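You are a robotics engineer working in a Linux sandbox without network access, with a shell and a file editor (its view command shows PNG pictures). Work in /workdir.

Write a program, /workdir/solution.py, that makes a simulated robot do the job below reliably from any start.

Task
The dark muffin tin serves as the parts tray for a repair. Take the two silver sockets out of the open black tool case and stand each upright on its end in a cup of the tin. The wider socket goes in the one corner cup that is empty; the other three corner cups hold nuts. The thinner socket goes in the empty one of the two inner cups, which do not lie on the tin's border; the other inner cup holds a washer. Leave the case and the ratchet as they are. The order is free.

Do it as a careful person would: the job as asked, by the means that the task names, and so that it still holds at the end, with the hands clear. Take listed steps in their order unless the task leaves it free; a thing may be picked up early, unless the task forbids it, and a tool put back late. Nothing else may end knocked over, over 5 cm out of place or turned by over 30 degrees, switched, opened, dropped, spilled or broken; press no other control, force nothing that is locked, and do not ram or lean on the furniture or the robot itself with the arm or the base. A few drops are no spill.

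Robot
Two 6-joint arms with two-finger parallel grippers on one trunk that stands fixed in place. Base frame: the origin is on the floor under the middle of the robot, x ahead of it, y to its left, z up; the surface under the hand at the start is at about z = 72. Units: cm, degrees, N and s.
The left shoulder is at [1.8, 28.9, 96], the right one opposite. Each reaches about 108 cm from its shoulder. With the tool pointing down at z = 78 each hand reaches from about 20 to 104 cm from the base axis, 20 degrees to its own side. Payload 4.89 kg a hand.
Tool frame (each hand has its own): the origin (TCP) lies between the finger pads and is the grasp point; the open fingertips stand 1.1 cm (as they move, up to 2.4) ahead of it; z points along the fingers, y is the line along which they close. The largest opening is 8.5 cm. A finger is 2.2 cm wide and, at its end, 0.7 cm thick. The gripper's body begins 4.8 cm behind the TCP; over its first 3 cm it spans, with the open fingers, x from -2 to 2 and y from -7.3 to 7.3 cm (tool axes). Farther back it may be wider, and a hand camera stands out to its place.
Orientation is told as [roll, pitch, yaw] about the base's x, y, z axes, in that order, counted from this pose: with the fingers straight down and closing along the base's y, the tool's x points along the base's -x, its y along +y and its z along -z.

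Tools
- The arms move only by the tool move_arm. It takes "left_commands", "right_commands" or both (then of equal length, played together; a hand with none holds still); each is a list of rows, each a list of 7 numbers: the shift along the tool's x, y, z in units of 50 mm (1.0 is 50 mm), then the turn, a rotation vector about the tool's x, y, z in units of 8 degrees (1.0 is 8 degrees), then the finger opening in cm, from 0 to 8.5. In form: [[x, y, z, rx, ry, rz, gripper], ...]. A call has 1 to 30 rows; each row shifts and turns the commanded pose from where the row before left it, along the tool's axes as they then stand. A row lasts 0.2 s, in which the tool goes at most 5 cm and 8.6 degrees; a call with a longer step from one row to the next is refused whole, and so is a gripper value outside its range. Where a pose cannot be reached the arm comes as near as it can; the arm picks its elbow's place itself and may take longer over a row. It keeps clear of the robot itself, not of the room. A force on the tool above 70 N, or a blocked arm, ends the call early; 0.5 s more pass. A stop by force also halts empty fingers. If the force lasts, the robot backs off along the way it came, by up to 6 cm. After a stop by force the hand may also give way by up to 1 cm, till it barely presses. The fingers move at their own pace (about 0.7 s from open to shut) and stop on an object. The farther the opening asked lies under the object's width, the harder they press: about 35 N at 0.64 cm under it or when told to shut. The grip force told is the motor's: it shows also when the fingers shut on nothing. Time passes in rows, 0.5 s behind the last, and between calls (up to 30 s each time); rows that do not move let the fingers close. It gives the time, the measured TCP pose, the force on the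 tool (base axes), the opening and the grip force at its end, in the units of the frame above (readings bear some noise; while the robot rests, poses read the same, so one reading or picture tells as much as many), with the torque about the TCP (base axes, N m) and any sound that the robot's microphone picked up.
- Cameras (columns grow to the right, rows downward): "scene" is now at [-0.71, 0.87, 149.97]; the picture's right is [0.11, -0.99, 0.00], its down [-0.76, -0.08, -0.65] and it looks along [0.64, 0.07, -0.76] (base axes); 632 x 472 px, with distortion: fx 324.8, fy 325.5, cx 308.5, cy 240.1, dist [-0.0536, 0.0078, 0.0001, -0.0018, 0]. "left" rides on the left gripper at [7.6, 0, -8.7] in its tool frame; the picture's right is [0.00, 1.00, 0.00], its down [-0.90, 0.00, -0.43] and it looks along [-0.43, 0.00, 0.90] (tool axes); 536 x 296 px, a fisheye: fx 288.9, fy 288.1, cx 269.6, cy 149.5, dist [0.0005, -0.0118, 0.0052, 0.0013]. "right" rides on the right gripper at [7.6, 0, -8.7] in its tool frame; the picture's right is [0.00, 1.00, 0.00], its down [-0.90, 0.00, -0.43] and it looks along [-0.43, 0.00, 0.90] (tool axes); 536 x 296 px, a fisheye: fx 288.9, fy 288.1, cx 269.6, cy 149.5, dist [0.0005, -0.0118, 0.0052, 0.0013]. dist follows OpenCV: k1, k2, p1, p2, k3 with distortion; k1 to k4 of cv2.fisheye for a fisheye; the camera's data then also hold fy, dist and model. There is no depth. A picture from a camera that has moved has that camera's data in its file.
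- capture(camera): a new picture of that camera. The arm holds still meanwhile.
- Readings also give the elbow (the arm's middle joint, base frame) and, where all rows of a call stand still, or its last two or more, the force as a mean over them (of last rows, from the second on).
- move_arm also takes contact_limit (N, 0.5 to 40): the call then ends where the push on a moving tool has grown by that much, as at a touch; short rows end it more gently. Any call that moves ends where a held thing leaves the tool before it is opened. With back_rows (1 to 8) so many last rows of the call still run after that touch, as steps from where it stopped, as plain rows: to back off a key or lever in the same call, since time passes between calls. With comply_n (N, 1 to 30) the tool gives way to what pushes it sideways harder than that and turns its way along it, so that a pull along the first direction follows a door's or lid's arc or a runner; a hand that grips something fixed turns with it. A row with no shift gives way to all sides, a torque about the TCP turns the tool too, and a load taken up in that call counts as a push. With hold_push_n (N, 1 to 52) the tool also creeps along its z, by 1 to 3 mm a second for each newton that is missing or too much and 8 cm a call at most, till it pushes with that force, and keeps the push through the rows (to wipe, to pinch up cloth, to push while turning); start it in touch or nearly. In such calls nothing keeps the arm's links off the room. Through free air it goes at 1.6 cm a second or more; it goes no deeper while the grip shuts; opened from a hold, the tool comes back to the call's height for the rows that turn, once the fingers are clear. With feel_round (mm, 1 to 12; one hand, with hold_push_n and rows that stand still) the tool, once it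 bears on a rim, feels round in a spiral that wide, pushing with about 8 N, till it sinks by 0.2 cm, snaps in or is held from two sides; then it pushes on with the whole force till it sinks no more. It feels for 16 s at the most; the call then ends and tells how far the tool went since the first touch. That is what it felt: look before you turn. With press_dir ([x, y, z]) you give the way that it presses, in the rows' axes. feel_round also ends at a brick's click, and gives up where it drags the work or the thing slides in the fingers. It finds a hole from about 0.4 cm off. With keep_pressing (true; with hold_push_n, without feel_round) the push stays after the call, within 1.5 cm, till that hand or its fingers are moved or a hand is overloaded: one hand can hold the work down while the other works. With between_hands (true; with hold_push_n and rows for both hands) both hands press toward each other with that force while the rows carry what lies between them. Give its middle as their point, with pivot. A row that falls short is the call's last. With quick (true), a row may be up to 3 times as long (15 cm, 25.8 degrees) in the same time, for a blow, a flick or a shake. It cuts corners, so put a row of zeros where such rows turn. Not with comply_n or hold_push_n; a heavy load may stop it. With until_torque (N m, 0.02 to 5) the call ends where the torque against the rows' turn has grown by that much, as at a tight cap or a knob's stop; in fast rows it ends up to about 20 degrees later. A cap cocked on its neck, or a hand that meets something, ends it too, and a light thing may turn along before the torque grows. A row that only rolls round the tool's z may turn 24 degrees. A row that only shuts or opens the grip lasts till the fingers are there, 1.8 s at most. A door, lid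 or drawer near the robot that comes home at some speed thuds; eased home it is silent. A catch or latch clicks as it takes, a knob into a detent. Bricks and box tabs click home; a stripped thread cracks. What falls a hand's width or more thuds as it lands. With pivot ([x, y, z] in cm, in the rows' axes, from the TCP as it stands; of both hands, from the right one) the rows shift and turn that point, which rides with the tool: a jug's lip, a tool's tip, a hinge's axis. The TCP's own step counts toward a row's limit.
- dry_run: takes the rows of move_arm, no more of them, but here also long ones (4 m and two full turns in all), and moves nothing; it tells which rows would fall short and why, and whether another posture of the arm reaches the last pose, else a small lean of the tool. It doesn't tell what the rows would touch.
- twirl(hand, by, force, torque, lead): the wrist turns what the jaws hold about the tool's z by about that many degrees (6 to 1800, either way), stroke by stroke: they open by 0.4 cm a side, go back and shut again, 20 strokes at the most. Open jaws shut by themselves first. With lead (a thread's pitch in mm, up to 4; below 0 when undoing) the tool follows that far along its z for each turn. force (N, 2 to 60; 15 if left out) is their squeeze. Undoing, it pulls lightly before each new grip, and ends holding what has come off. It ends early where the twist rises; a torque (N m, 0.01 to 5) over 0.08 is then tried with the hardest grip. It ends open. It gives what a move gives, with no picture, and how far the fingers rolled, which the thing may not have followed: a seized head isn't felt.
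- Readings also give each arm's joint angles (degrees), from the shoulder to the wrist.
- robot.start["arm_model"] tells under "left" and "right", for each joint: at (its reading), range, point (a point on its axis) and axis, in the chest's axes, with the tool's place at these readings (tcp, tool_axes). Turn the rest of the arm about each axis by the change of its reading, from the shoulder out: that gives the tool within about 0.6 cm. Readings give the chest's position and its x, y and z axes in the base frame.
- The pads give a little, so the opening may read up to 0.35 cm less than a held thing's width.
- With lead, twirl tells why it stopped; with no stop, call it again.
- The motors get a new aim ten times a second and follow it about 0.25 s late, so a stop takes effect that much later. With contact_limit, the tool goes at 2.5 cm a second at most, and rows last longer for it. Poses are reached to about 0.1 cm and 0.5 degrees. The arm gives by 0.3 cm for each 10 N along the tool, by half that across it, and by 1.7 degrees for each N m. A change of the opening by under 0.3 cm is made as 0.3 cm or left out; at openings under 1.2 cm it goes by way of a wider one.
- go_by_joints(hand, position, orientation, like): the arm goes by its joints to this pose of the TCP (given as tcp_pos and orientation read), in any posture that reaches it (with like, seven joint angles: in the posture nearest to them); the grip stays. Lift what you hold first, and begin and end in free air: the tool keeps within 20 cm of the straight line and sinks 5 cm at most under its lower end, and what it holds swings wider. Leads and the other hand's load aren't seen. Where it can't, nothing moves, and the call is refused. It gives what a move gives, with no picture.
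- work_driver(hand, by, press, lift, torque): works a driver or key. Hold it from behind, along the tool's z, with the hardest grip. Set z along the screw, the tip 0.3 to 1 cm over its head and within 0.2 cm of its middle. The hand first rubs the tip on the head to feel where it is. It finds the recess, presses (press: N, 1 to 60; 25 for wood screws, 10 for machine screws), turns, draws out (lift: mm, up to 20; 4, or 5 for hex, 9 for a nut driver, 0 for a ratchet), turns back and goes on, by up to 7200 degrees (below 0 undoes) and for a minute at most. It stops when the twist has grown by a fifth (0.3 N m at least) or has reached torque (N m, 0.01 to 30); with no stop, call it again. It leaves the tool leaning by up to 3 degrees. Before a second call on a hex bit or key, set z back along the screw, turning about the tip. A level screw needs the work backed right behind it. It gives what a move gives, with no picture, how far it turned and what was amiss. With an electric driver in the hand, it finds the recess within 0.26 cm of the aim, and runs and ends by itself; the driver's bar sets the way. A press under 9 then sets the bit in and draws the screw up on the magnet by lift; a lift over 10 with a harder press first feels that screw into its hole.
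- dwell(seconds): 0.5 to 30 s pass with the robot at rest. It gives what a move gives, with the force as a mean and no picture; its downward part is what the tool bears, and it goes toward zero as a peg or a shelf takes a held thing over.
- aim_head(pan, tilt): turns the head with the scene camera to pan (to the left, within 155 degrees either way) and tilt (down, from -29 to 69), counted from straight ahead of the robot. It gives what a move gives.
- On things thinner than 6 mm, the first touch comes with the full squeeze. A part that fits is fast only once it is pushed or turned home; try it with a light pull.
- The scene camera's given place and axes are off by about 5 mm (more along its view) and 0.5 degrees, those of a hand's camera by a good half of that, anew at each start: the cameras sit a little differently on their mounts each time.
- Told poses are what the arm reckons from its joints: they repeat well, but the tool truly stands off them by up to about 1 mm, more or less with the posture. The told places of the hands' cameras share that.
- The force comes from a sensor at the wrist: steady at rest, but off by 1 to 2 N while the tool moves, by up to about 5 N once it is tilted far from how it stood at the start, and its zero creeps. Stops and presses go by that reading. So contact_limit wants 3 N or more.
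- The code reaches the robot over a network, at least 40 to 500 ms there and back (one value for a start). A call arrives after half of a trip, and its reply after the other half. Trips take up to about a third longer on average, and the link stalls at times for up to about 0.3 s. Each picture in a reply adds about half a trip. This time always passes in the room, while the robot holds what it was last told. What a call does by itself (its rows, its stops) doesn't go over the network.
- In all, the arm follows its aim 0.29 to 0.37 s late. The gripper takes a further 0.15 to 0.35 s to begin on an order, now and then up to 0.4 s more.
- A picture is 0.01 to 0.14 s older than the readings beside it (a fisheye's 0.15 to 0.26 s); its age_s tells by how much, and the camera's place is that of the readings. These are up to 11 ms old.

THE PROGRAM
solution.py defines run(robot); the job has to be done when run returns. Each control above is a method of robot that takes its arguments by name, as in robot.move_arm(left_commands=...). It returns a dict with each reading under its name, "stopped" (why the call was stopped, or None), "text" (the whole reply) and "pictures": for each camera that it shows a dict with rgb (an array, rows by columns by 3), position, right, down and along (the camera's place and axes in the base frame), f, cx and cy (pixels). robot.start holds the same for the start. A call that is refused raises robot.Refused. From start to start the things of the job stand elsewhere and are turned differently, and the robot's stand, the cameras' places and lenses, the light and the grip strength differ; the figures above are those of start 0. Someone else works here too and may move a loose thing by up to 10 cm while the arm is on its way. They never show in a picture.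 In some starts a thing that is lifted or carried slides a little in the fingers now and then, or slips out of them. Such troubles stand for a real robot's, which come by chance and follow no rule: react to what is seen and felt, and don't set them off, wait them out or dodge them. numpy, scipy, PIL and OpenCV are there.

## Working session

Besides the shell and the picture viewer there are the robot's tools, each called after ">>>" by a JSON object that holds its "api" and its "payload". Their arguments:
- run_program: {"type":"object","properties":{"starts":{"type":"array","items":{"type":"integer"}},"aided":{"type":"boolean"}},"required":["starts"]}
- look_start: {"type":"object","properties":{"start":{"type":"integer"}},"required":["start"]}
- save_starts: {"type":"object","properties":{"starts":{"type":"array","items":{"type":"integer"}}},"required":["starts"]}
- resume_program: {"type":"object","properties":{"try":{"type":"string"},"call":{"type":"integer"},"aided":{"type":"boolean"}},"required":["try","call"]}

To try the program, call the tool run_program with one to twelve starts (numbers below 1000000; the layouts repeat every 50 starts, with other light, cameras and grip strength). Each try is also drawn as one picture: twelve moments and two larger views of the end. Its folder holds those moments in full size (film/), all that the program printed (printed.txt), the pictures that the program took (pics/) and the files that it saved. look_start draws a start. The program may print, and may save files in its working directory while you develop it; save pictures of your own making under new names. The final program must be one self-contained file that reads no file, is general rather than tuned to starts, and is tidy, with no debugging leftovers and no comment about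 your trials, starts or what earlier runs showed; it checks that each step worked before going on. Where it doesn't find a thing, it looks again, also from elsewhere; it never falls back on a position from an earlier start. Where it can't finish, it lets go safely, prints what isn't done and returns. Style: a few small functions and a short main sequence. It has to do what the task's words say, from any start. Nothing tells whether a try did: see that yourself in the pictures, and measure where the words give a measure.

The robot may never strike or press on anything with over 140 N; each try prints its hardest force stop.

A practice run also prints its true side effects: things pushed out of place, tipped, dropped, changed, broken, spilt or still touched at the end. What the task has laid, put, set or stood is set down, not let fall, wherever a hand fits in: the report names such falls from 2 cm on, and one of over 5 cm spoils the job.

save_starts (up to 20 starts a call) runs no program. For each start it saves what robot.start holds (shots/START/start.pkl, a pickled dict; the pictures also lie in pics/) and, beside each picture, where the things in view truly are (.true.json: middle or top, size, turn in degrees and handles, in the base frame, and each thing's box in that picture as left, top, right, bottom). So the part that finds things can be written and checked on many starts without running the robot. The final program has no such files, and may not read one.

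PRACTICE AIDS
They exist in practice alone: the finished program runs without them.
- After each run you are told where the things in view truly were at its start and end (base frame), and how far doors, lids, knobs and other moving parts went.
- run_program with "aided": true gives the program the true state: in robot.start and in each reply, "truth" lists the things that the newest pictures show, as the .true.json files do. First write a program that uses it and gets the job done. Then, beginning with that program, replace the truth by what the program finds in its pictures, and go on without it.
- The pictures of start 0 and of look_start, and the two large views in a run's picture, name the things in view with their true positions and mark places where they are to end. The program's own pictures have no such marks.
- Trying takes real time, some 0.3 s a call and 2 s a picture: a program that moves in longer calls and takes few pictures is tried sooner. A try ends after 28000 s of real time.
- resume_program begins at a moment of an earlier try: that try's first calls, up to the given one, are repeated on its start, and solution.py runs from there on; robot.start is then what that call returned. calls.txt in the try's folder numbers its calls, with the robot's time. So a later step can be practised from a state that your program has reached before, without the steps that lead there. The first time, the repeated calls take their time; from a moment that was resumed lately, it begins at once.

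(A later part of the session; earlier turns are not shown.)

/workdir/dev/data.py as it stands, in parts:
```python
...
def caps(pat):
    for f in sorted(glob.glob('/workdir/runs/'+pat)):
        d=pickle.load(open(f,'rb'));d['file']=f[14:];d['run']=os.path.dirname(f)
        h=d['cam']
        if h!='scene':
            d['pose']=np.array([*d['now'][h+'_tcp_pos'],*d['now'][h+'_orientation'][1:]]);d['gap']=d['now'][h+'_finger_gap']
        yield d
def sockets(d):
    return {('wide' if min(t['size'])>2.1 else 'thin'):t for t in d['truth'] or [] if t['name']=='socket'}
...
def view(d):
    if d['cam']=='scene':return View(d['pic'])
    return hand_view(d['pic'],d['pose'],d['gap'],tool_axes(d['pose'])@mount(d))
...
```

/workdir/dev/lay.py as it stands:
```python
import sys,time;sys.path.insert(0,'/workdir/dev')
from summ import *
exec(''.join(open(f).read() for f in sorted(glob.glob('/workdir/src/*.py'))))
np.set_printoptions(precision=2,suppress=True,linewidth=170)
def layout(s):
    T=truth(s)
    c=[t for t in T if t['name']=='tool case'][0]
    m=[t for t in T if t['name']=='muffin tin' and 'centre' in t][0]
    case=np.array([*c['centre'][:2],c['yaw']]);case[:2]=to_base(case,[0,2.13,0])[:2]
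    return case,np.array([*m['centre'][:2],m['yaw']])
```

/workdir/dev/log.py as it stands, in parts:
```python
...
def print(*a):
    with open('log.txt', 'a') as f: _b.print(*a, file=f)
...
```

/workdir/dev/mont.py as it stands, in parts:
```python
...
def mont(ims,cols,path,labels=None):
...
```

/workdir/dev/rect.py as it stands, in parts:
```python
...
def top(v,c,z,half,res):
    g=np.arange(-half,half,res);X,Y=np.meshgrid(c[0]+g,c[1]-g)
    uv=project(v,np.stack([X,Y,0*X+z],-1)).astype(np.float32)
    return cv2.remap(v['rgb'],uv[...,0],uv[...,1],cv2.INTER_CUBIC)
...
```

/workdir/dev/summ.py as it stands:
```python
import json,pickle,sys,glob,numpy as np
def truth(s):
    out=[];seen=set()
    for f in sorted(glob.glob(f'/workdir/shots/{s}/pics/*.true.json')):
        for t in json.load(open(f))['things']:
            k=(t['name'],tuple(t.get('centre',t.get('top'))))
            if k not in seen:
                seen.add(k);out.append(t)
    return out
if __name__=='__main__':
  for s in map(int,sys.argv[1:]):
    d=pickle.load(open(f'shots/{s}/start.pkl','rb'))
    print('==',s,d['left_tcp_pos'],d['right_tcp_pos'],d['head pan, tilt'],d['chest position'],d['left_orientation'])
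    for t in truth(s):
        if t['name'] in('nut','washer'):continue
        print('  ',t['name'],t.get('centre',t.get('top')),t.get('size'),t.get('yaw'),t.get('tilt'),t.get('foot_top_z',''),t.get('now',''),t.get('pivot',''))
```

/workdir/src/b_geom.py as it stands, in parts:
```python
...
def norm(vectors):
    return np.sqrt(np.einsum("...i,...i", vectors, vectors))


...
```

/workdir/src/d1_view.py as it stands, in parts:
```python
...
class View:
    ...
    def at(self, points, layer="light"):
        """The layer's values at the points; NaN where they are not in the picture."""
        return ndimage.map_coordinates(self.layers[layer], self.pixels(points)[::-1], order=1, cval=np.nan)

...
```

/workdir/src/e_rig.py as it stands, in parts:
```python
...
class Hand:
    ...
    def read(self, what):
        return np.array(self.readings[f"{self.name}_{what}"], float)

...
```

```bash
cd /workdir && cat dev/drop.py dev/log.py dev/data.py dev/t4.py dev/probe.py
```

```text
def run(robot):
    robot = Logged(robot)
    hands = {n: Hand(robot, n) for n in SIDES}
    rng = np.random.default_rng(int(robot.start['left_tcp_pos'][0] * 100))
    PARK = {n: np.array([42, 55 * s, 114, 0, 0.]) for n, s in SIDES.items()}
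    def cap(c, tag):
        robot.tag = tag; robot.capture(c)
    robot.aim_head(pan=0, tilt=45)
    for n, h in hands.items():
        p = h.pose; p[2] = 114
        h.follow([p, PARK[n]])
    cap('scene', 'first')
    def world():
        T = robot.truth
        case = np.array([*T['tool case']['centre'][:2], T['tool case']['yaw']]); case[:2] = to_base(case, [0, 2.13, 0])[:2]
        tin = np.array([*T['muffin tin']['centre'][:2], T['muffin tin']['yaw']])
        return case, tin, case_obstacles(case) + [tin_obstacle(tin), box(case, (0, -4, 74.4), (10, 1.7, 1.6))]
    def use(n):
        o = hands['left' if n == 'right' else 'right']
        if norm((o.pose - PARK[o.name])[:3]) > 2: o.travel(PARK[o.name], world()[2])
        return hands[n]
    def overlook(points):
        obs = world()[2]
        poses = rng.uniform([-25, -25, 104, -15, -100], [15, 25, 116, 35, 100], (800, 5)) + [*points.mean(0)[:2], 0, 0, 0]
        (cost, pose), n = min(((plan_look(n, points, poses, obs, 8.5), n) for n in SIDES), key=lambda o: o[0][0])
        print('overlook', n, pose, cost)
        h = use(n); h.travel(pose, obs); h.grip(8.5); cap(n, 'survey')
    def look(h, c, pose, tag):
        obs = world()[2]
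        near = pose + rng.uniform([-10, -10, 7, -10, -10], [10, 10, 14, 10, 10], (500, 5))
        near[:, 3] -= pose[3] * rng.uniform(0, 1, 500) * (abs(pose[3]) > 30)
        cost, q = plan_look(h.name, [c + [0, 0, 1.3]], near, obs, h.opening); print('look', q - pose, cost)
        h.travel(q, obs); cap(h.name, tag)
    def socket(name):
        t = robot.truth[name]
        return Socket(name, np.array(t['centre']), t['yaw'] + 90 if 40 < t['tilt'] < 140 else None)
    def survey():
        case, tin, obs = world()
        overlook(to_base(case, grid((-13, 0, 13), (-7, 7), 75.4)))
        overlook(to_base(tin, at_height(CUPS[CORNER_CUPS + INNER_CUPS], 73)))
    survey()
    for name, cupl, where in (('wide', (-12, -8.33), 0), ('thin', (-4, 0), 1), ('wide', (-12, -8.33), 1), ('thin', (-4, 0), 2)):
        dropped = False
        for k in range(5):
          try:
            case, tin, obs = world()
            S = socket(name)
            if S.centre[2] < 70: break
            o = robot.truth.get('thin' if name == 'wide' else 'wide')
            obs = obs + [box([*o['centre'][:2], 0], (0, 0, o['centre'][2]), (1, 1, 1.3))]
            rests = to_base(case, grid(np.linspace(-13.5, 13.5, 7), (-8, 0, 4), 74.1))
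            rests = rests[np.min([o(rests) for o in obs], 0) > 2.2]
            cup = to_base(tin, [*cupl, 73.7])
            if dropped and S.axis is None and abs(S.centre[2] - 74.1) < 0.15: break
            p = plan_transfer(S, cup, rests, obs)
            print('PLAN', S, p)
            if p.cost == np.inf:
                h = use('right' if S.centre[1] < 0 else 'left'); look(h, S.centre, np.array([*S.centre + [0, 0, 2], 10, 0]), 'look' + name)
                h.travel(PARK[h.name], obs); break
            h = use(p.hand)
            h.opening = p.width + p.slack
            look(h, S.centre, p.pick, 'look' + name)
            h.travel(raised(p.pick, HOVER), obs)
            if norm(socket(name).centre - S.centre) > .3: raise Setback('moved')
            if h.follow([p.pick], step=0.5, contact_limit=6):
                h.follow([raised(p.pick, HOVER)]); raise Setback('touch')
            if h.grip(p.width - 0.7) < p.width - 0.45:
                h.follow([raised(p.pick, HOVER)]); raise Setback('missed')
            h.follow([raised(p.pick, HOVER)], step=1)
            if not dropped:
                xy = [to_base(case, [rng.uniform(-10, 10), rng.uniform(0, 4), 0])[:2], to_base(tin, [rng.uniform(-12, 0), rng.uniform(-8, 3), 0])[:2], (case[:2] + tin[:2]) / 2 + [0, 2]][where]
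                q = np.array([*xy, rng.uniform(82, 85), np.clip(p.pick[3], -10, 20), p.pick[4]])
                qs = q + grid(0, 0, 0, (-20, 0, 20), range(-180, 180, 15)); q = qs[risk(h.name, qs, obs, 4).argmin()]
                h.travel(q, obs); h.grip(4); h.send([[0] * 6] * 10); dropped = True; print('DROP'); cap(h.name, 'drop'); survey(); continue
            h.travel(raised(p.put, HOVER), obs); cap(h.name, 'over' + name)
            if h.read("finger_gap") < p.width - 0.45: raise Setback('lost')
            h.follow([raised(p.put, 0.6)], step=0.5, contact_limit=4) or h.follow([raised(p.put, -0.4)], step=0.15, contact_limit=3)
            print('put error', h.pose - p.put)
            h.grip(p.width + RELEASE_SLACK)
            h.follow([raised(p.put, HOVER)], step=1.5); look(h, p.put[:3] + p.spot @ tool_axes(p.put), p.put, 'after' + name)
          except Setback as e:
            print('SETBACK', e); cap(h.name, 'setback'); survey()


import pickle as _pickle, time as _time
np.set_printoptions(precision=2, suppress=True, linewidth=170)
import builtins as _b
def print(*a):
    with open('log.txt', 'a') as f: _b.print(*a, file=f)
class Logged:
    def __init__(s, robot):
        s.r = robot; s.start = robot.start; s.Refused = robot.Refused; s.n = 0; s.now = dict(robot.start); s.truth = {}; s.tag = ''
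        s.note(robot.start)
    def note(s, rep):
        for t in rep.get('truth') or []:
            if 'centre' not in t or t['name'] not in ('socket', 'tool case', 'muffin tin', 'ratchet', 'washer'): continue
            k = t['name']
            if k == 'socket': k = 'wide' if min(t['size']) > 2.1 else 'thin'
            old = s.truth.get(k)
            if old and (np.abs(np.subtract(old['centre'], t['centre'])).max() > 0.15 or abs(old.get('tilt', 0) - t.get('tilt', 0)) > 2):
                print('      TRUTH', k, t['centre'], t.get('yaw'), 'tilt', t.get('tilt'))
            s.truth[k] = t
    def move_arm(s, **kw):
        rep = s.r.move_arm(**kw); s.now.update(rep)
        h = 'left' if 'left_commands' in kw else 'right'
        extra = [l for l in rep['text'].split('\n') if not l.startswith(('t:', 'left_', 'right_', 'chest', 'head pan', 'left joints allow', 'right joints allow'))]
        print('   ', rep['t'], h[0], len(kw[h + '_commands']), rep[h + '_tcp_pos'], rep[h + '_orientation'], 'F', rep[h + '_force'], 'gap', rep[h + '_finger_gap'], rep[h + '_grip_force'], [e[:150] for e in extra] or '')
        s.note(rep)
        return rep
    def capture(s, camera):
        rep = s.r.capture(camera=camera); s.note(rep)
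        d = dict(pic=rep['pictures'][camera], truth=rep.get('truth'), known=dict(s.truth), now={k: v for k, v in s.now.items() if k not in ('pictures', 'truth', 'arm_model', 'text')}, cam=camera, tag=s.tag)
        _pickle.dump(d, open(f'cap_{s.n:03d}_{camera}_{s.tag}.pkl', 'wb')); print('    cap', s.n, camera, s.tag); s.n += 1
        return rep
    def __getattr__(s, k):
        return getattr(s.r, k)
exec(open('/workdir/dev/lay.py').read())
import os
def caps(pat):
    for f in sorted(glob.glob('/workdir/runs/'+pat)):
        d=pickle.load(open(f,'rb'));d['file']=f[14:];d['run']=os.path.dirname(f)
        h=d['cam']
        if h!='scene':
            d['pose']=np.array([*d['now'][h+'_tcp_pos'],*d['now'][h+'_orientation'][1:]]);d['gap']=d['now'][h+'_finger_gap']
        yield d
def sockets(d):
    return {('wide' if min(t['size'])>2.1 else 'thin'):t for t in d['truth'] or [] if t['name']=='socket'}
def mount(d):
    if d['cam']=='scene':return np.zeros(3)
    f=d['run']+f'/mount_{d["cam"]}.npy'
    if not os.path.exists(f):
        e=next(caps(d['run'][14:]+f'/cap_*_{d["cam"]}_survey.pkl'))
        np.save(f,mount_error(e['pic'],e['pose']))
    return np.load(f)@tool_axes(d['pose'])
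def view(d):
    if d['cam']=='scene':return View(d['pic'])
    return hand_view(d['pic'],d['pose'],d['gap'],tool_axes(d['pose'])@mount(d))
from mont import mont
exec(open('dev/data.py').read())
R=[]
for d in caps(sys.argv[1]):
    if d['cam']=='scene' or d['tag'][:4] not in('surv','look','afte'):continue
    case,tin=layout(int(d['run'].split('start')[1])%50);rat=ratchet_obstacle([*to_base(case,[0,-4,0])[:2],case[2]])
    v=view(d);v.blank_out(to_base(case,on_lid(grid((-17.5,17.5),(-12,12),(-1.25,1.25))))) if d['tag']=='survey' else 0
    T=sockets(d);t0=time.time()
    surv=d['tag']=='survey'
    names=list(RADIUS) if surv else [d['tag'][-4:]]
    if not surv and names[0] not in T:continue
    spots=bright_spots(v,case,tin,(case+tin)/2 if surv else np.array(T[names[0]]['centre']),50 if surv else 12)
    spots=spots[(rat(spots)>.4)&(within(case,CASE_HALF+10,spots)|within(tin,TIN_HALF+10,spots))];ns=len(spots)
    for n in names:
        C=[f(v,n,s) for s in spots[:40] for f in (fit_standing,fit_lying)]
        full=to_base(tin,at_height(CUPS[[2,9,11,7]],0))
        C=[c for c in C if c[1].axis is not None or norm((full-c[1].centre)[:,:2]).min()>2.5]
        near=lambda c,t:norm((c[1].centre-t['centre'])[:2])<2
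        fp=max([c for c in C if not any(near(c,t) for t in T.values())],key=lambda c:c[0],default=None)
        if fp and fp[0]>.38:print('   FP',d['file'],n,'%.2f'%fp[0],fp[1].centre,fp[1].axis,to_local(tin,fp[1].centre)[:2],to_local(case,fp[1].centre)[:2])
        if n not in T:continue
        t=T[n];c=np.array(t['centre']);sl=np.degrees(np.arctan2(norm((v.position-c)[:2]),(v.position-c)[2]))
        if np.isnan(v.at(c[None]+circle(1.5))).any() or sl>32:continue
        ly=60<t['tilt']<120
        good=max([x for x in C if near(x,t) and (x[1].axis is not None)==ly],key=lambda c:c[0],default=None)
        bad=max([x[0] for x in C if near(x,t) and (x[1].axis is not None)!=ly],default=0)
        oth=max([x[0] for x in C if not near(x,t) and any(near(x,u) for u in T.values())],default=0)
        e=good[1].centre-c if good else np.zeros(3)
        R.append((surv,ly,good[0] if good else 0,norm(e)))
        if ly or not good or good[0]<.55 or bad>.35 or norm(e)>(.6 if surv else .25):
            print(d['file'],n,'LY' if ly else 'ST','sl%.0f'%sl,'q %.2f other-kind %.2f other-socket %.2f'%(good[0] if good else 0,bad,oth),e,'%.0f'%((good[1].axis-t['yaw'])%180-90) if ly and good else '',ns,'%.1fs'%(time.time()-t0))
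R=np.array(R)
for a in (0,1):
  for b in (0,1):
    r=R[(R[:,0]==a)&(R[:,1]==b)]
    if len(r):print('survey',a,'lying',b,len(r),np.percentile(r[:,2],[0,10,50]),np.percentile(r[:,3],[50,90,100]))

def run(robot):
    robot = Logged(robot)
    hands = {n: Hand(robot, n) for n in SIDES}
    PARK = {n: np.array([42, 55 * s, 114, 0, 0.]) for n, s in SIDES.items()}
    for n, h in hands.items():
        p = h.pose; p[2] = 114
        h.follow([p, PARK[n]])
    robot.capture('scene')
    T = robot.truth
    case = np.array([*T['tool case']['centre'][:2], T['tool case']['yaw']]); case[:2] = to_base(case, [0, 2.13, 0])[:2]
    tin = np.array([*T['muffin tin']['centre'][:2], T['muffin tin']['yaw']])
    h = hands['right']; h.opening = 0
    cup = to_base(tin, [-4, 0, 0])
    def probe(xy, yaw, top, low, tag):
        h.follow([[*xy, top, 0, yaw]], step=2)
        s = h.follow([[*xy, low, 0, yaw]], step=0.25, contact_limit=3)
        print('PROBE', tag, h.pose[:2] - xy, 'z', h.pose[2], bool(s), h.read('force'))
        h.follow([[*xy, top, 0, yaw]], step=2)
    h.follow([[*cup[:2], 105, 0, 0], [*cup[:2], 79, 0, 0]])
    for yaw in (0, 22, 45):
        for d in (1.5, 1.65, 1.8, 1.95, 2.1, 2.3):
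            probe(to_base([*cup[:2], yaw], [d, 0, 0])[:2], yaw, 78.6, 75.2, f'x {yaw} {d}')
        robot.capture('scene')
    for d in (1.2, 1.4, 1.6, 1.8, 2.0, 2.2):
        probe(to_base([*cup[:2], 0], [0, d, 0])[:2], 0, 78.6, 75.0, f'y {d}')
    robot.capture('scene')
    h.follow([raised(h.pose, 6)])
    h.opening = 3
    for d in (0.6, 0.9, 1.1, 1.3, 1.5, 1.8, 2.1, 2.5, 3):
        xy = to_base(case, [-13, -11.4 + 1.5 + d, 0])[:2]
        if d == .6: h.follow([[*xy, 84, 0, case[2]]])
        probe(xy, case[2], 79.8, 75.3, f'wall {d}')
    robot.capture('scene')
```

```bash
cd /workdir && cat dev/lay.py dev/plantest.py dev/brief.py dev/t2.py dev/t3.py dev/mont.py; ls runs/007_start2 | head -80
```

```text
import sys,time;sys.path.insert(0,'/workdir/dev')
from summ import *
exec(''.join(open(f).read() for f in sorted(glob.glob('/workdir/src/*.py'))))
np.set_printoptions(precision=2,suppress=True,linewidth=170)
def layout(s):
    T=truth(s)
    c=[t for t in T if t['name']=='tool case'][0]
    m=[t for t in T if t['name']=='muffin tin' and 'centre' in t][0]
    case=np.array([*c['centre'][:2],c['yaw']]);case[:2]=to_base(case,[0,2.13,0])[:2]
    return case,np.array([*m['centre'][:2],m['yaw']])
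exec(open('dev/lay.py').read())
rng=np.random.default_rng(1)
def target(p):return p.put[:3]+p.spot@tool_axes(p.put)
for s in map(int,sys.argv[2:]):
    case,tin=layout(s)
    obs=case_obstacles(case)+[tin_obstacle(tin),box(case,(0,-4,74.4),(10,1.7,1.6))]
    rests=to_base(case,grid(np.linspace(-13.5,13.5,7),(-8,0,4),74.1))
    rests=rests[np.min([o(rests) for o in obs],0)>2.2]
    for name,sk,cup in(('wide',(13.1,6),(-12,-8.3)),('thin',(-5.9,6),(-4,0))):
        S=Socket(name,to_base(case,[*sk,74.1]),None);cup=to_base(tin,[*cup,73.7])
        if sys.argv[1]=='l':
            if rng.random()<.6:S=Socket(name,to_base(case,[rng.uniform(-15.5,15.5),rng.uniform(0,10),72.8+RADIUS[name]]),rng.uniform(0,180))
            else:S=Socket(name,to_base(tin,[*(CUPS[rng.integers(8)]+rng.uniform(-.8,.8,2)),72.4+RADIUS[name]]),rng.uniform(0,180))
        line=f'{s} {name} {to_local(case,S.centre)} {len(rests)}'
        for k in range(4):
            t0=time.time();p=plan_transfer(S,cup,rests,obs);t1=time.time()
            line+=f' | {p.hand} c{p.cost:.1f} w{p.width}+{p.slack} p{p.pick[3]:.0f}>{p.put[3]:.0f} y{p.pick[4]:.0f}>{p.put[4]:.0f} ({t1-t0:.1f}s)'
            c=target(p)
            if norm(c-cup)<.1 or p.cost==np.inf:break
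            S=Socket(name,c,None if S.axis is None or p.pick[3]!=p.put[3] else S.axis+p.put[4]-p.pick[4]);line+=str(to_local(case,c)[:2])
        print(line)
import sys,re
for r in sys.argv[1:]:
    print('==',r);last=None
    for l in open(r+'/log.txt'):
        l=l.strip()
        if l.startswith('TRUTH'):
            last=l;continue
        if l.startswith(('PLAN','DROP','SETBACK','put error')) or 'leant' in l or 'left the tool' in l or ('stopped' in l and 'as much as' not in l):
            if last and not l.startswith('PLAN'):print('     ',last)
            last=None
            l=re.sub(r'np.float64|array|Socket|Transfer|name=|centre=|hand=|spot=\S*\(\[.*?\]\),|[()\']','',l);l=re.sub(r'(\.\d)\d+',r'\1',l);l=re.sub(r' +',' ',l)
            print(l[:210])
exec(open('dev/data.py').read())
def perr(a,b,m=360): return np.array([*(a-b)[:2],(a[2]-b[2]+m/2)%m-m/2])
def test(name,V,case,tin):
    t0=time.time();t,q=find_tin(V,np.array([80,0]),65);t1=time.time()
    c,qc=find_case(V,np.array([80,0]),65,t);t2=time.time()
    r=find_ratchet(V[1:],c);rt=np.array([*to_base(case,[0,-4,0])[:2],case[2]])
    print(name,'tin',perr(t,tin,180),'%.2f'%q,'case',perr(c,case),'%.2f'%qc,'rat',perr(r,rt),'%.1f %.1f'%(t1-t0,t2-t1))
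if sys.argv[1]=='r':
  for r in sorted(glob.glob('runs/00[456]*')):
    D=list(caps(r[5:]+'/cap_00[012]*'));test(r[5:],[view(d) for d in D],*layout(int(r.split('start')[1])))
else:
  for s in range(40):
    d=pickle.load(open(f'shots/{s}/start.pkl','rb'));V=[View(d['pictures']['scene'])]
    for h in SIDES:
        p=np.array([*d[h+'_tcp_pos'],*d[h+'_orientation'][1:]]);V.append(hand_view(d['pictures'][h],p,8.5,mount_error(d['pictures'][h],p)))
    test(s,V,*layout(s))
exec(open('dev/data.py').read())
from rect import top
ims=[];L=[];seen={}
for d in caps(sys.argv[1]):
    if d['cam']=='scene' or d['tag'][:4] in('over',):continue
    v=view(d);p=dict(d['pic']);p['position']=v.position
    for n,t in sockets(d).items():
        c=np.array(t['centre']);k=(d['run'],n,round(c[0]),d['tag'][:4])
        if not 60<t['tilt']<120 or np.isnan(v.at(c[None])[0]):continue
        if norm((v.position-c)[:2])>(v.position-c)[2]*.7:continue
        seen[k]=seen.get(k,0)+1
        if seen[k]>2:continue
        im=(255*(top(p,c,c[2],3.2,.04)/255)**.7).astype(np.uint8)
        for q in to_base([0,0,t['yaw']],grid((-RADIUS[n],RADIUS[n]),(-1.3,1.3),0)):cv2.circle(im,(int(80+q[0]/.04),int(80-q[1]/.04)),1,(255,0,0),-1)
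        ims.append(im);L.append(d['file'][9:11]+' '+d['file'].split('_')[2]+d['tag'][:4])
mont(ims,10,'dev/v.png',L)
import sys,pickle,glob,numpy as np,cv2
def mont(ims,cols,path,labels=None):
    h=max(i.shape[0] for i in ims);w=max(i.shape[1] for i in ims)
    rows=(len(ims)+cols-1)//cols
    W=np.zeros((rows*h,cols*w,3),np.uint8)
    for k,i in enumerate(ims):
        if i.ndim==2:i=np.dstack([i]*3)
        W[k//cols*h:k//cols*h+i.shape[0],k%cols*w:k%cols*w+i.shape[1]]=np.clip(i,0,255)
        if labels:cv2.putText(W,str(labels[k]),(k%cols*w+3,k//cols*h+13),0,0.45,(0,255,0),1)
    cv2.imwrite(path,W[...,::-1])
if __name__=='__main__':
    fs=sys.argv[2:]
    mont([pickle.load(open(f,'rb'))['pic']['rgb'] if f.endswith('pkl') else cv2.imread(f)[...,::-1] for f in fs],int(sys.argv[1]),'/workdir/dev/v.png',[f.split('/')[-1] for f in fs])
calls.txt
cap_000_scene_first.pkl
cap_001_left_survey.pkl
cap_002_right_survey.pkl
cap_003_right_lookwide.pkl
cap_004_right_setback.pkl
cap_005_left_survey.pkl
cap_006_right_survey.pkl
cap_007_right_lookwide.pkl
cap_008_right_drop.pkl
cap_009_left_survey.pkl
cap_010_right_survey.pkl
cap_011_right_lookwide.pkl
cap_012_right_overwide.pkl
cap_013_right_afterwide.pkl
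cap_014_right_lookthin.pkl
cap_015_right_drop.pkl
cap_016_right_survey.pkl
cap_017_right_survey.pkl
cap_018_right_lookthin.pkl
cap_019_right_setback.pkl
cap_020_left_survey.pkl
cap_021_right_survey.pkl
cap_022_right_lookthin.pkl
cap_023_right_setback.pkl
cap_024_left_survey.pkl
cap_025_right_survey.pkl
cap_026_right_lookthin.pkl
cap_027_right_setback.pkl
cap_028_right_survey.pkl
cap_029_right_survey.pkl
cap_030_right_lookthin.pkl
cap_031_right_setback.pkl
cap_032_left_survey.pkl
cap_033_right_survey.pkl
cap_034_right_lookwide.pkl
cap_035_right_drop.pkl
cap_036_left_survey.pkl
cap_037_right_survey.pkl
cap_038_right_lookwide.pkl
cap_039_right_overwide.pkl
cap_040_right_afterwide.pkl
cap_041_right_lookthin.pkl
cap_042_right_setback.pkl
cap_043_right_survey.pkl
cap_044_right_survey.pkl
cap_045_right_lookthin.pkl
cap_046_right_setback.pkl
cap_047_left_survey.pkl
cap_048_right_survey.pkl
cap_049_right_lookthin.pkl
cap_050_right_setback.pkl
cap_051_left_survey.pkl
cap_052_right_survey.pkl
cap_053_right_lookthin.pkl
cap_054_right_setback.pkl
cap_055_left_survey.pkl
cap_056_right_survey.pkl
cap_057_right_lookthin.pkl
cap_058_right_setback.pkl
cap_059_left_survey.pkl
cap_060_right_survey.pkl
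film
film.png
log.txt
mount_left.npy
mount_right.npy
pics
printed.txt
solution.py
```

View /workdir/start0/pics/000_scene.png

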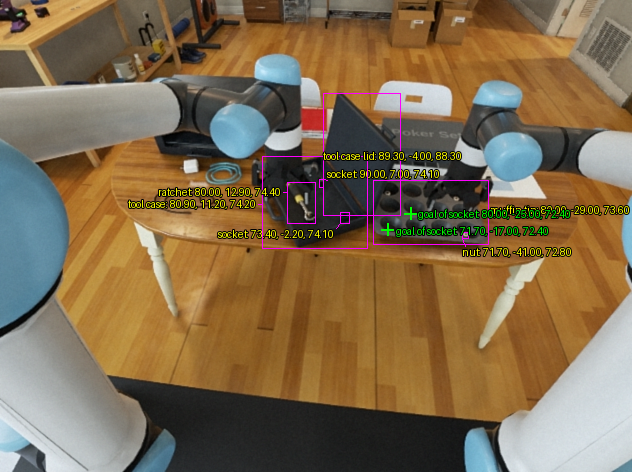

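```bash
cd /workdir && cat dev/rect.py | head -30 && cat > dev/t5.py <<'E'
exec(open('dev/data.py').read())
from rect import top
ims=[];L=[];seen={}
for d in caps(sys.argv[1]):
    if d['cam']=='scene' or d['tag'][:4] not in('surv','look','afte'):continue
    v=view(d);p=dict(d['pic']);p['position']=v.position
    for n,t in sockets(d).items():
        c=np.array(t['centre']);k=(d['run'],n,round(c[0]),d['tag'][:4])
        kind='L' if 60<t['tilt']<120 else 'D' if t['tilt']>120 else 'U'
        if not eval(sys.argv[2]) or np.isnan(v.at(c[None])[0]):continue
        if norm((v.position-c)[:2])>(v.position-c)[2]*.7:continue
        seen[k]=seen.get(k,0)+1
        if seen[k]>1:continue
        im=(255*(top(p,c,c[2]+(1.3 if kind!='L' else .5),3.6,.06)/255)**.7).astype(np.uint8)
        ims.append(im);L.append(d['file'][9:11]+' '+d['file'].split('_')[2]+d['tag'][:1]+kind+n[0])
print(len(ims))
mont(ims[:72],12,'dev/v.png',L)
E
python dev/t5.py '00[4-7]*/cap*' "kind=='D' or c[2]<73.9"
```

```text
import sys;sys.path.insert(0,'/workdir/dev')
from mont import *
def project(v,P):
    d=np.asarray(P,float)-v['position'];x=d@v['right'];y=d@v['down'];z=d@v['along'];k=v['dist']
    if v['model']=='fisheye':
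        r=np.hypot(x,y)+1e-9;t=np.arctan2(r,z);s=t*(1+k[0]*t**2+k[1]*t**4+k[2]*t**6+k[3]*t**8)/r;a=x*s;b=y*s
    else:
        x=x/z;y=y/z;r=x*x+y*y;s=1+k[0]*r+k[1]*r*r+k[4]*r**3
        a=x*s+2*k[2]*x*y+k[3]*(r+2*x*x);b=y*s+k[2]*(r+2*y*y)+2*k[3]*x*y
    return np.stack([v['f']*a+v['cx'],v['fy']*b+v['cy']],-1)
def top(v,c,z,half,res):
    g=np.arange(-half,half,res);X,Y=np.meshgrid(c[0]+g,c[1]-g)
    uv=project(v,np.stack([X,Y,0*X+z],-1)).astype(np.float32)
    return cv2.remap(v['rgb'],uv[...,0],uv[...,1],cv2.INTER_CUBIC)
if __name__=='__main__':
    ims=[]
    for f,c,z,h,rs in(('008_t12',(71.7,-17),75.3,5,(3,3.5)),('008_t12',(71.7,-17),72.4,5,(2,2.5)),('009_t7',(71.7,-17),75.3,5,(3,3.5)),('015_s1',(89.6,14.4),75.4,2.5,(.5,.85)),('013_s15',(89.2,-4.6),75.4,2.5,(.8,1.25)),('001_b',(83.5,8.7),76.5,25,(12,17.5))):
        v=pickle.load(open(f'runs/003_start3/cap_{f}.pkl','rb'))['pic']
        im=(255*(top(v,c,z,h,h/250)/255.)**.6).astype(np.uint8)
        for r in rs:
            for a in np.arange(0,6.28,np.pi/12):cv2.circle(im,(int(250+r*250/h*np.cos(a)),int(250+r*250/h*np.sin(a))),1,(255,0,0),-1)
        ims.append(im)
    mont(ims,3,'dev/v.png')
70
```

View /workdir/dev/v.png

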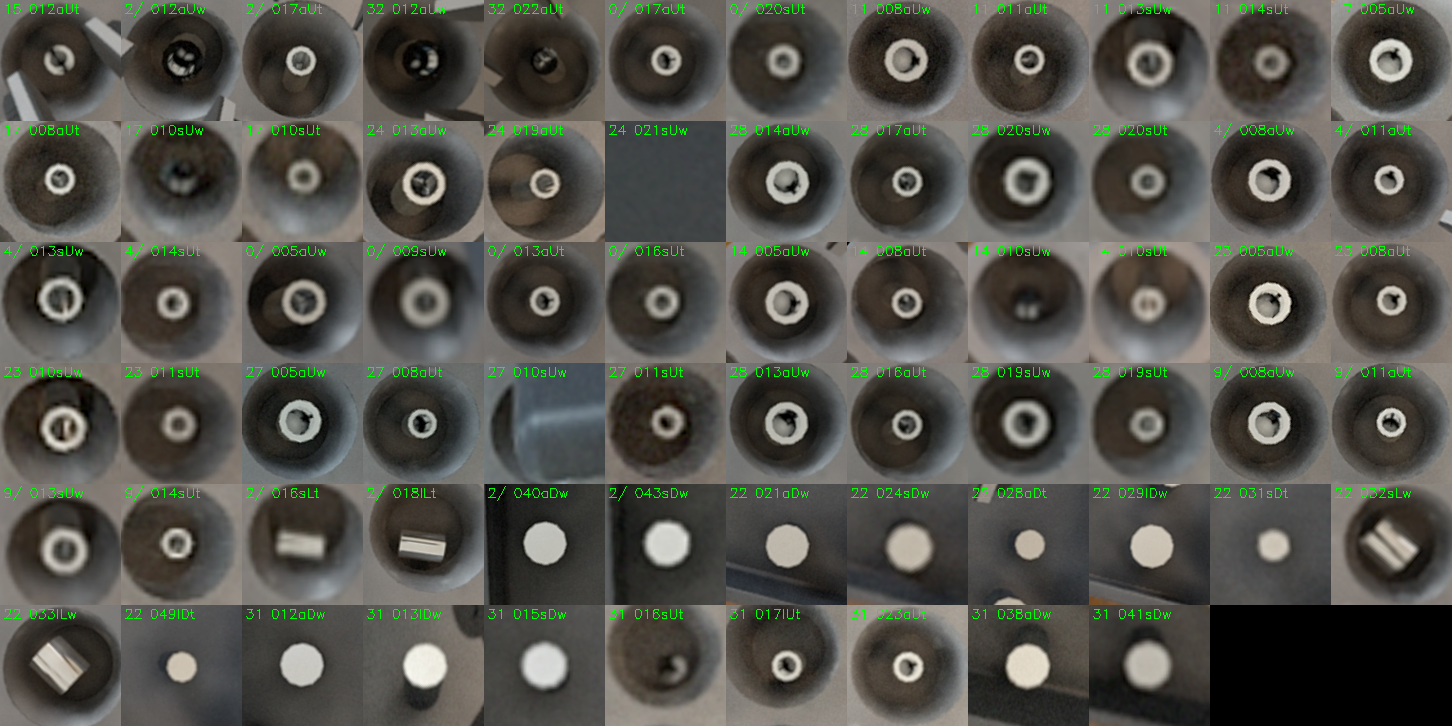

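```bash
cd /workdir && cat > /tmp/a.py <<'E'
exec(open('dev/lay.py').read())
from collections import defaultdict
D=defaultdict(list)
for s in range(40):
    case,tin=layout(s);seen=set()
    for t in truth(s):
        if 'centre' in t and 'size' in t and (t['name'],*t['centre']) not in seen:
            seen.add((t['name'],*t['centre']));D[t['name']].append([*t['centre'],*t['size'],t.get('yaw',0)])
for k,v in D.items():
    v=np.array(v);print(k,len(v),v.min(0),v.max(0))
E
python /tmp/a.py; python dev/mont.py 3 runs/005_start{11,17,24,28}/cap_000* runs/006_start{14,9}/cap_000*
```

```text
socket 74 [  61.8   -6.8   74.1    1.7    1.7    2.6 -179. ] [101.9  31.2  74.1   2.5   2.5   2.6 179. ]
tool case 40 [  69.3    3.7   74.2   35.    28.3    4.5 -179. ] [ 90.4  26.2  74.2  35.   28.3   4.5 179. ]
ratchet 38 [  68.3    1.9   74.4   19.9    3.4    3.2 -179. ] [ 88.5  28.   74.4  19.9   3.4   3.2 179. ]
nut 109 [  46.4  -46.    72.8    1.9    1.6    0.8 -135. ] [104.4  -7.   72.8   1.9   1.6   0.8 -45. ]
muffin tin 40 [  60.8  -34.    73.6   35.    26.5    3.3 -135. ] [101.8  -9.9  73.6  35.   26.5   3.3 -45. ]
washer 40 [  58.   -38.    72.5    2.4    2.4    0.3 -135. ] [104.7 -12.7  72.5   2.4   2.4   0.3 -45. ]
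phone charger 3 [ 95.   57.   73.4   5.    5.    2.8 -70. ] [ 95.   57.   73.4   5.    5.    2.8 -70. ]
poker set box 11 [  81.   -39.2   81.6   31.    20.     5.6 -133. ] [110.  -25.5  81.6  31.   20.    5.6 -88. ]
photo frames box 8 [  81.   -39.2   77.1   37.    26.     3.4 -137. ] [105.  -25.5  77.1  37.   26.    3.4 -92. ]
shelf kit box 3 [  81.   -39.2   73.7   38.    27.     3.4 -134. ] [100.  -30.5  73.7  38.   27.    3.4 -89. ]
```

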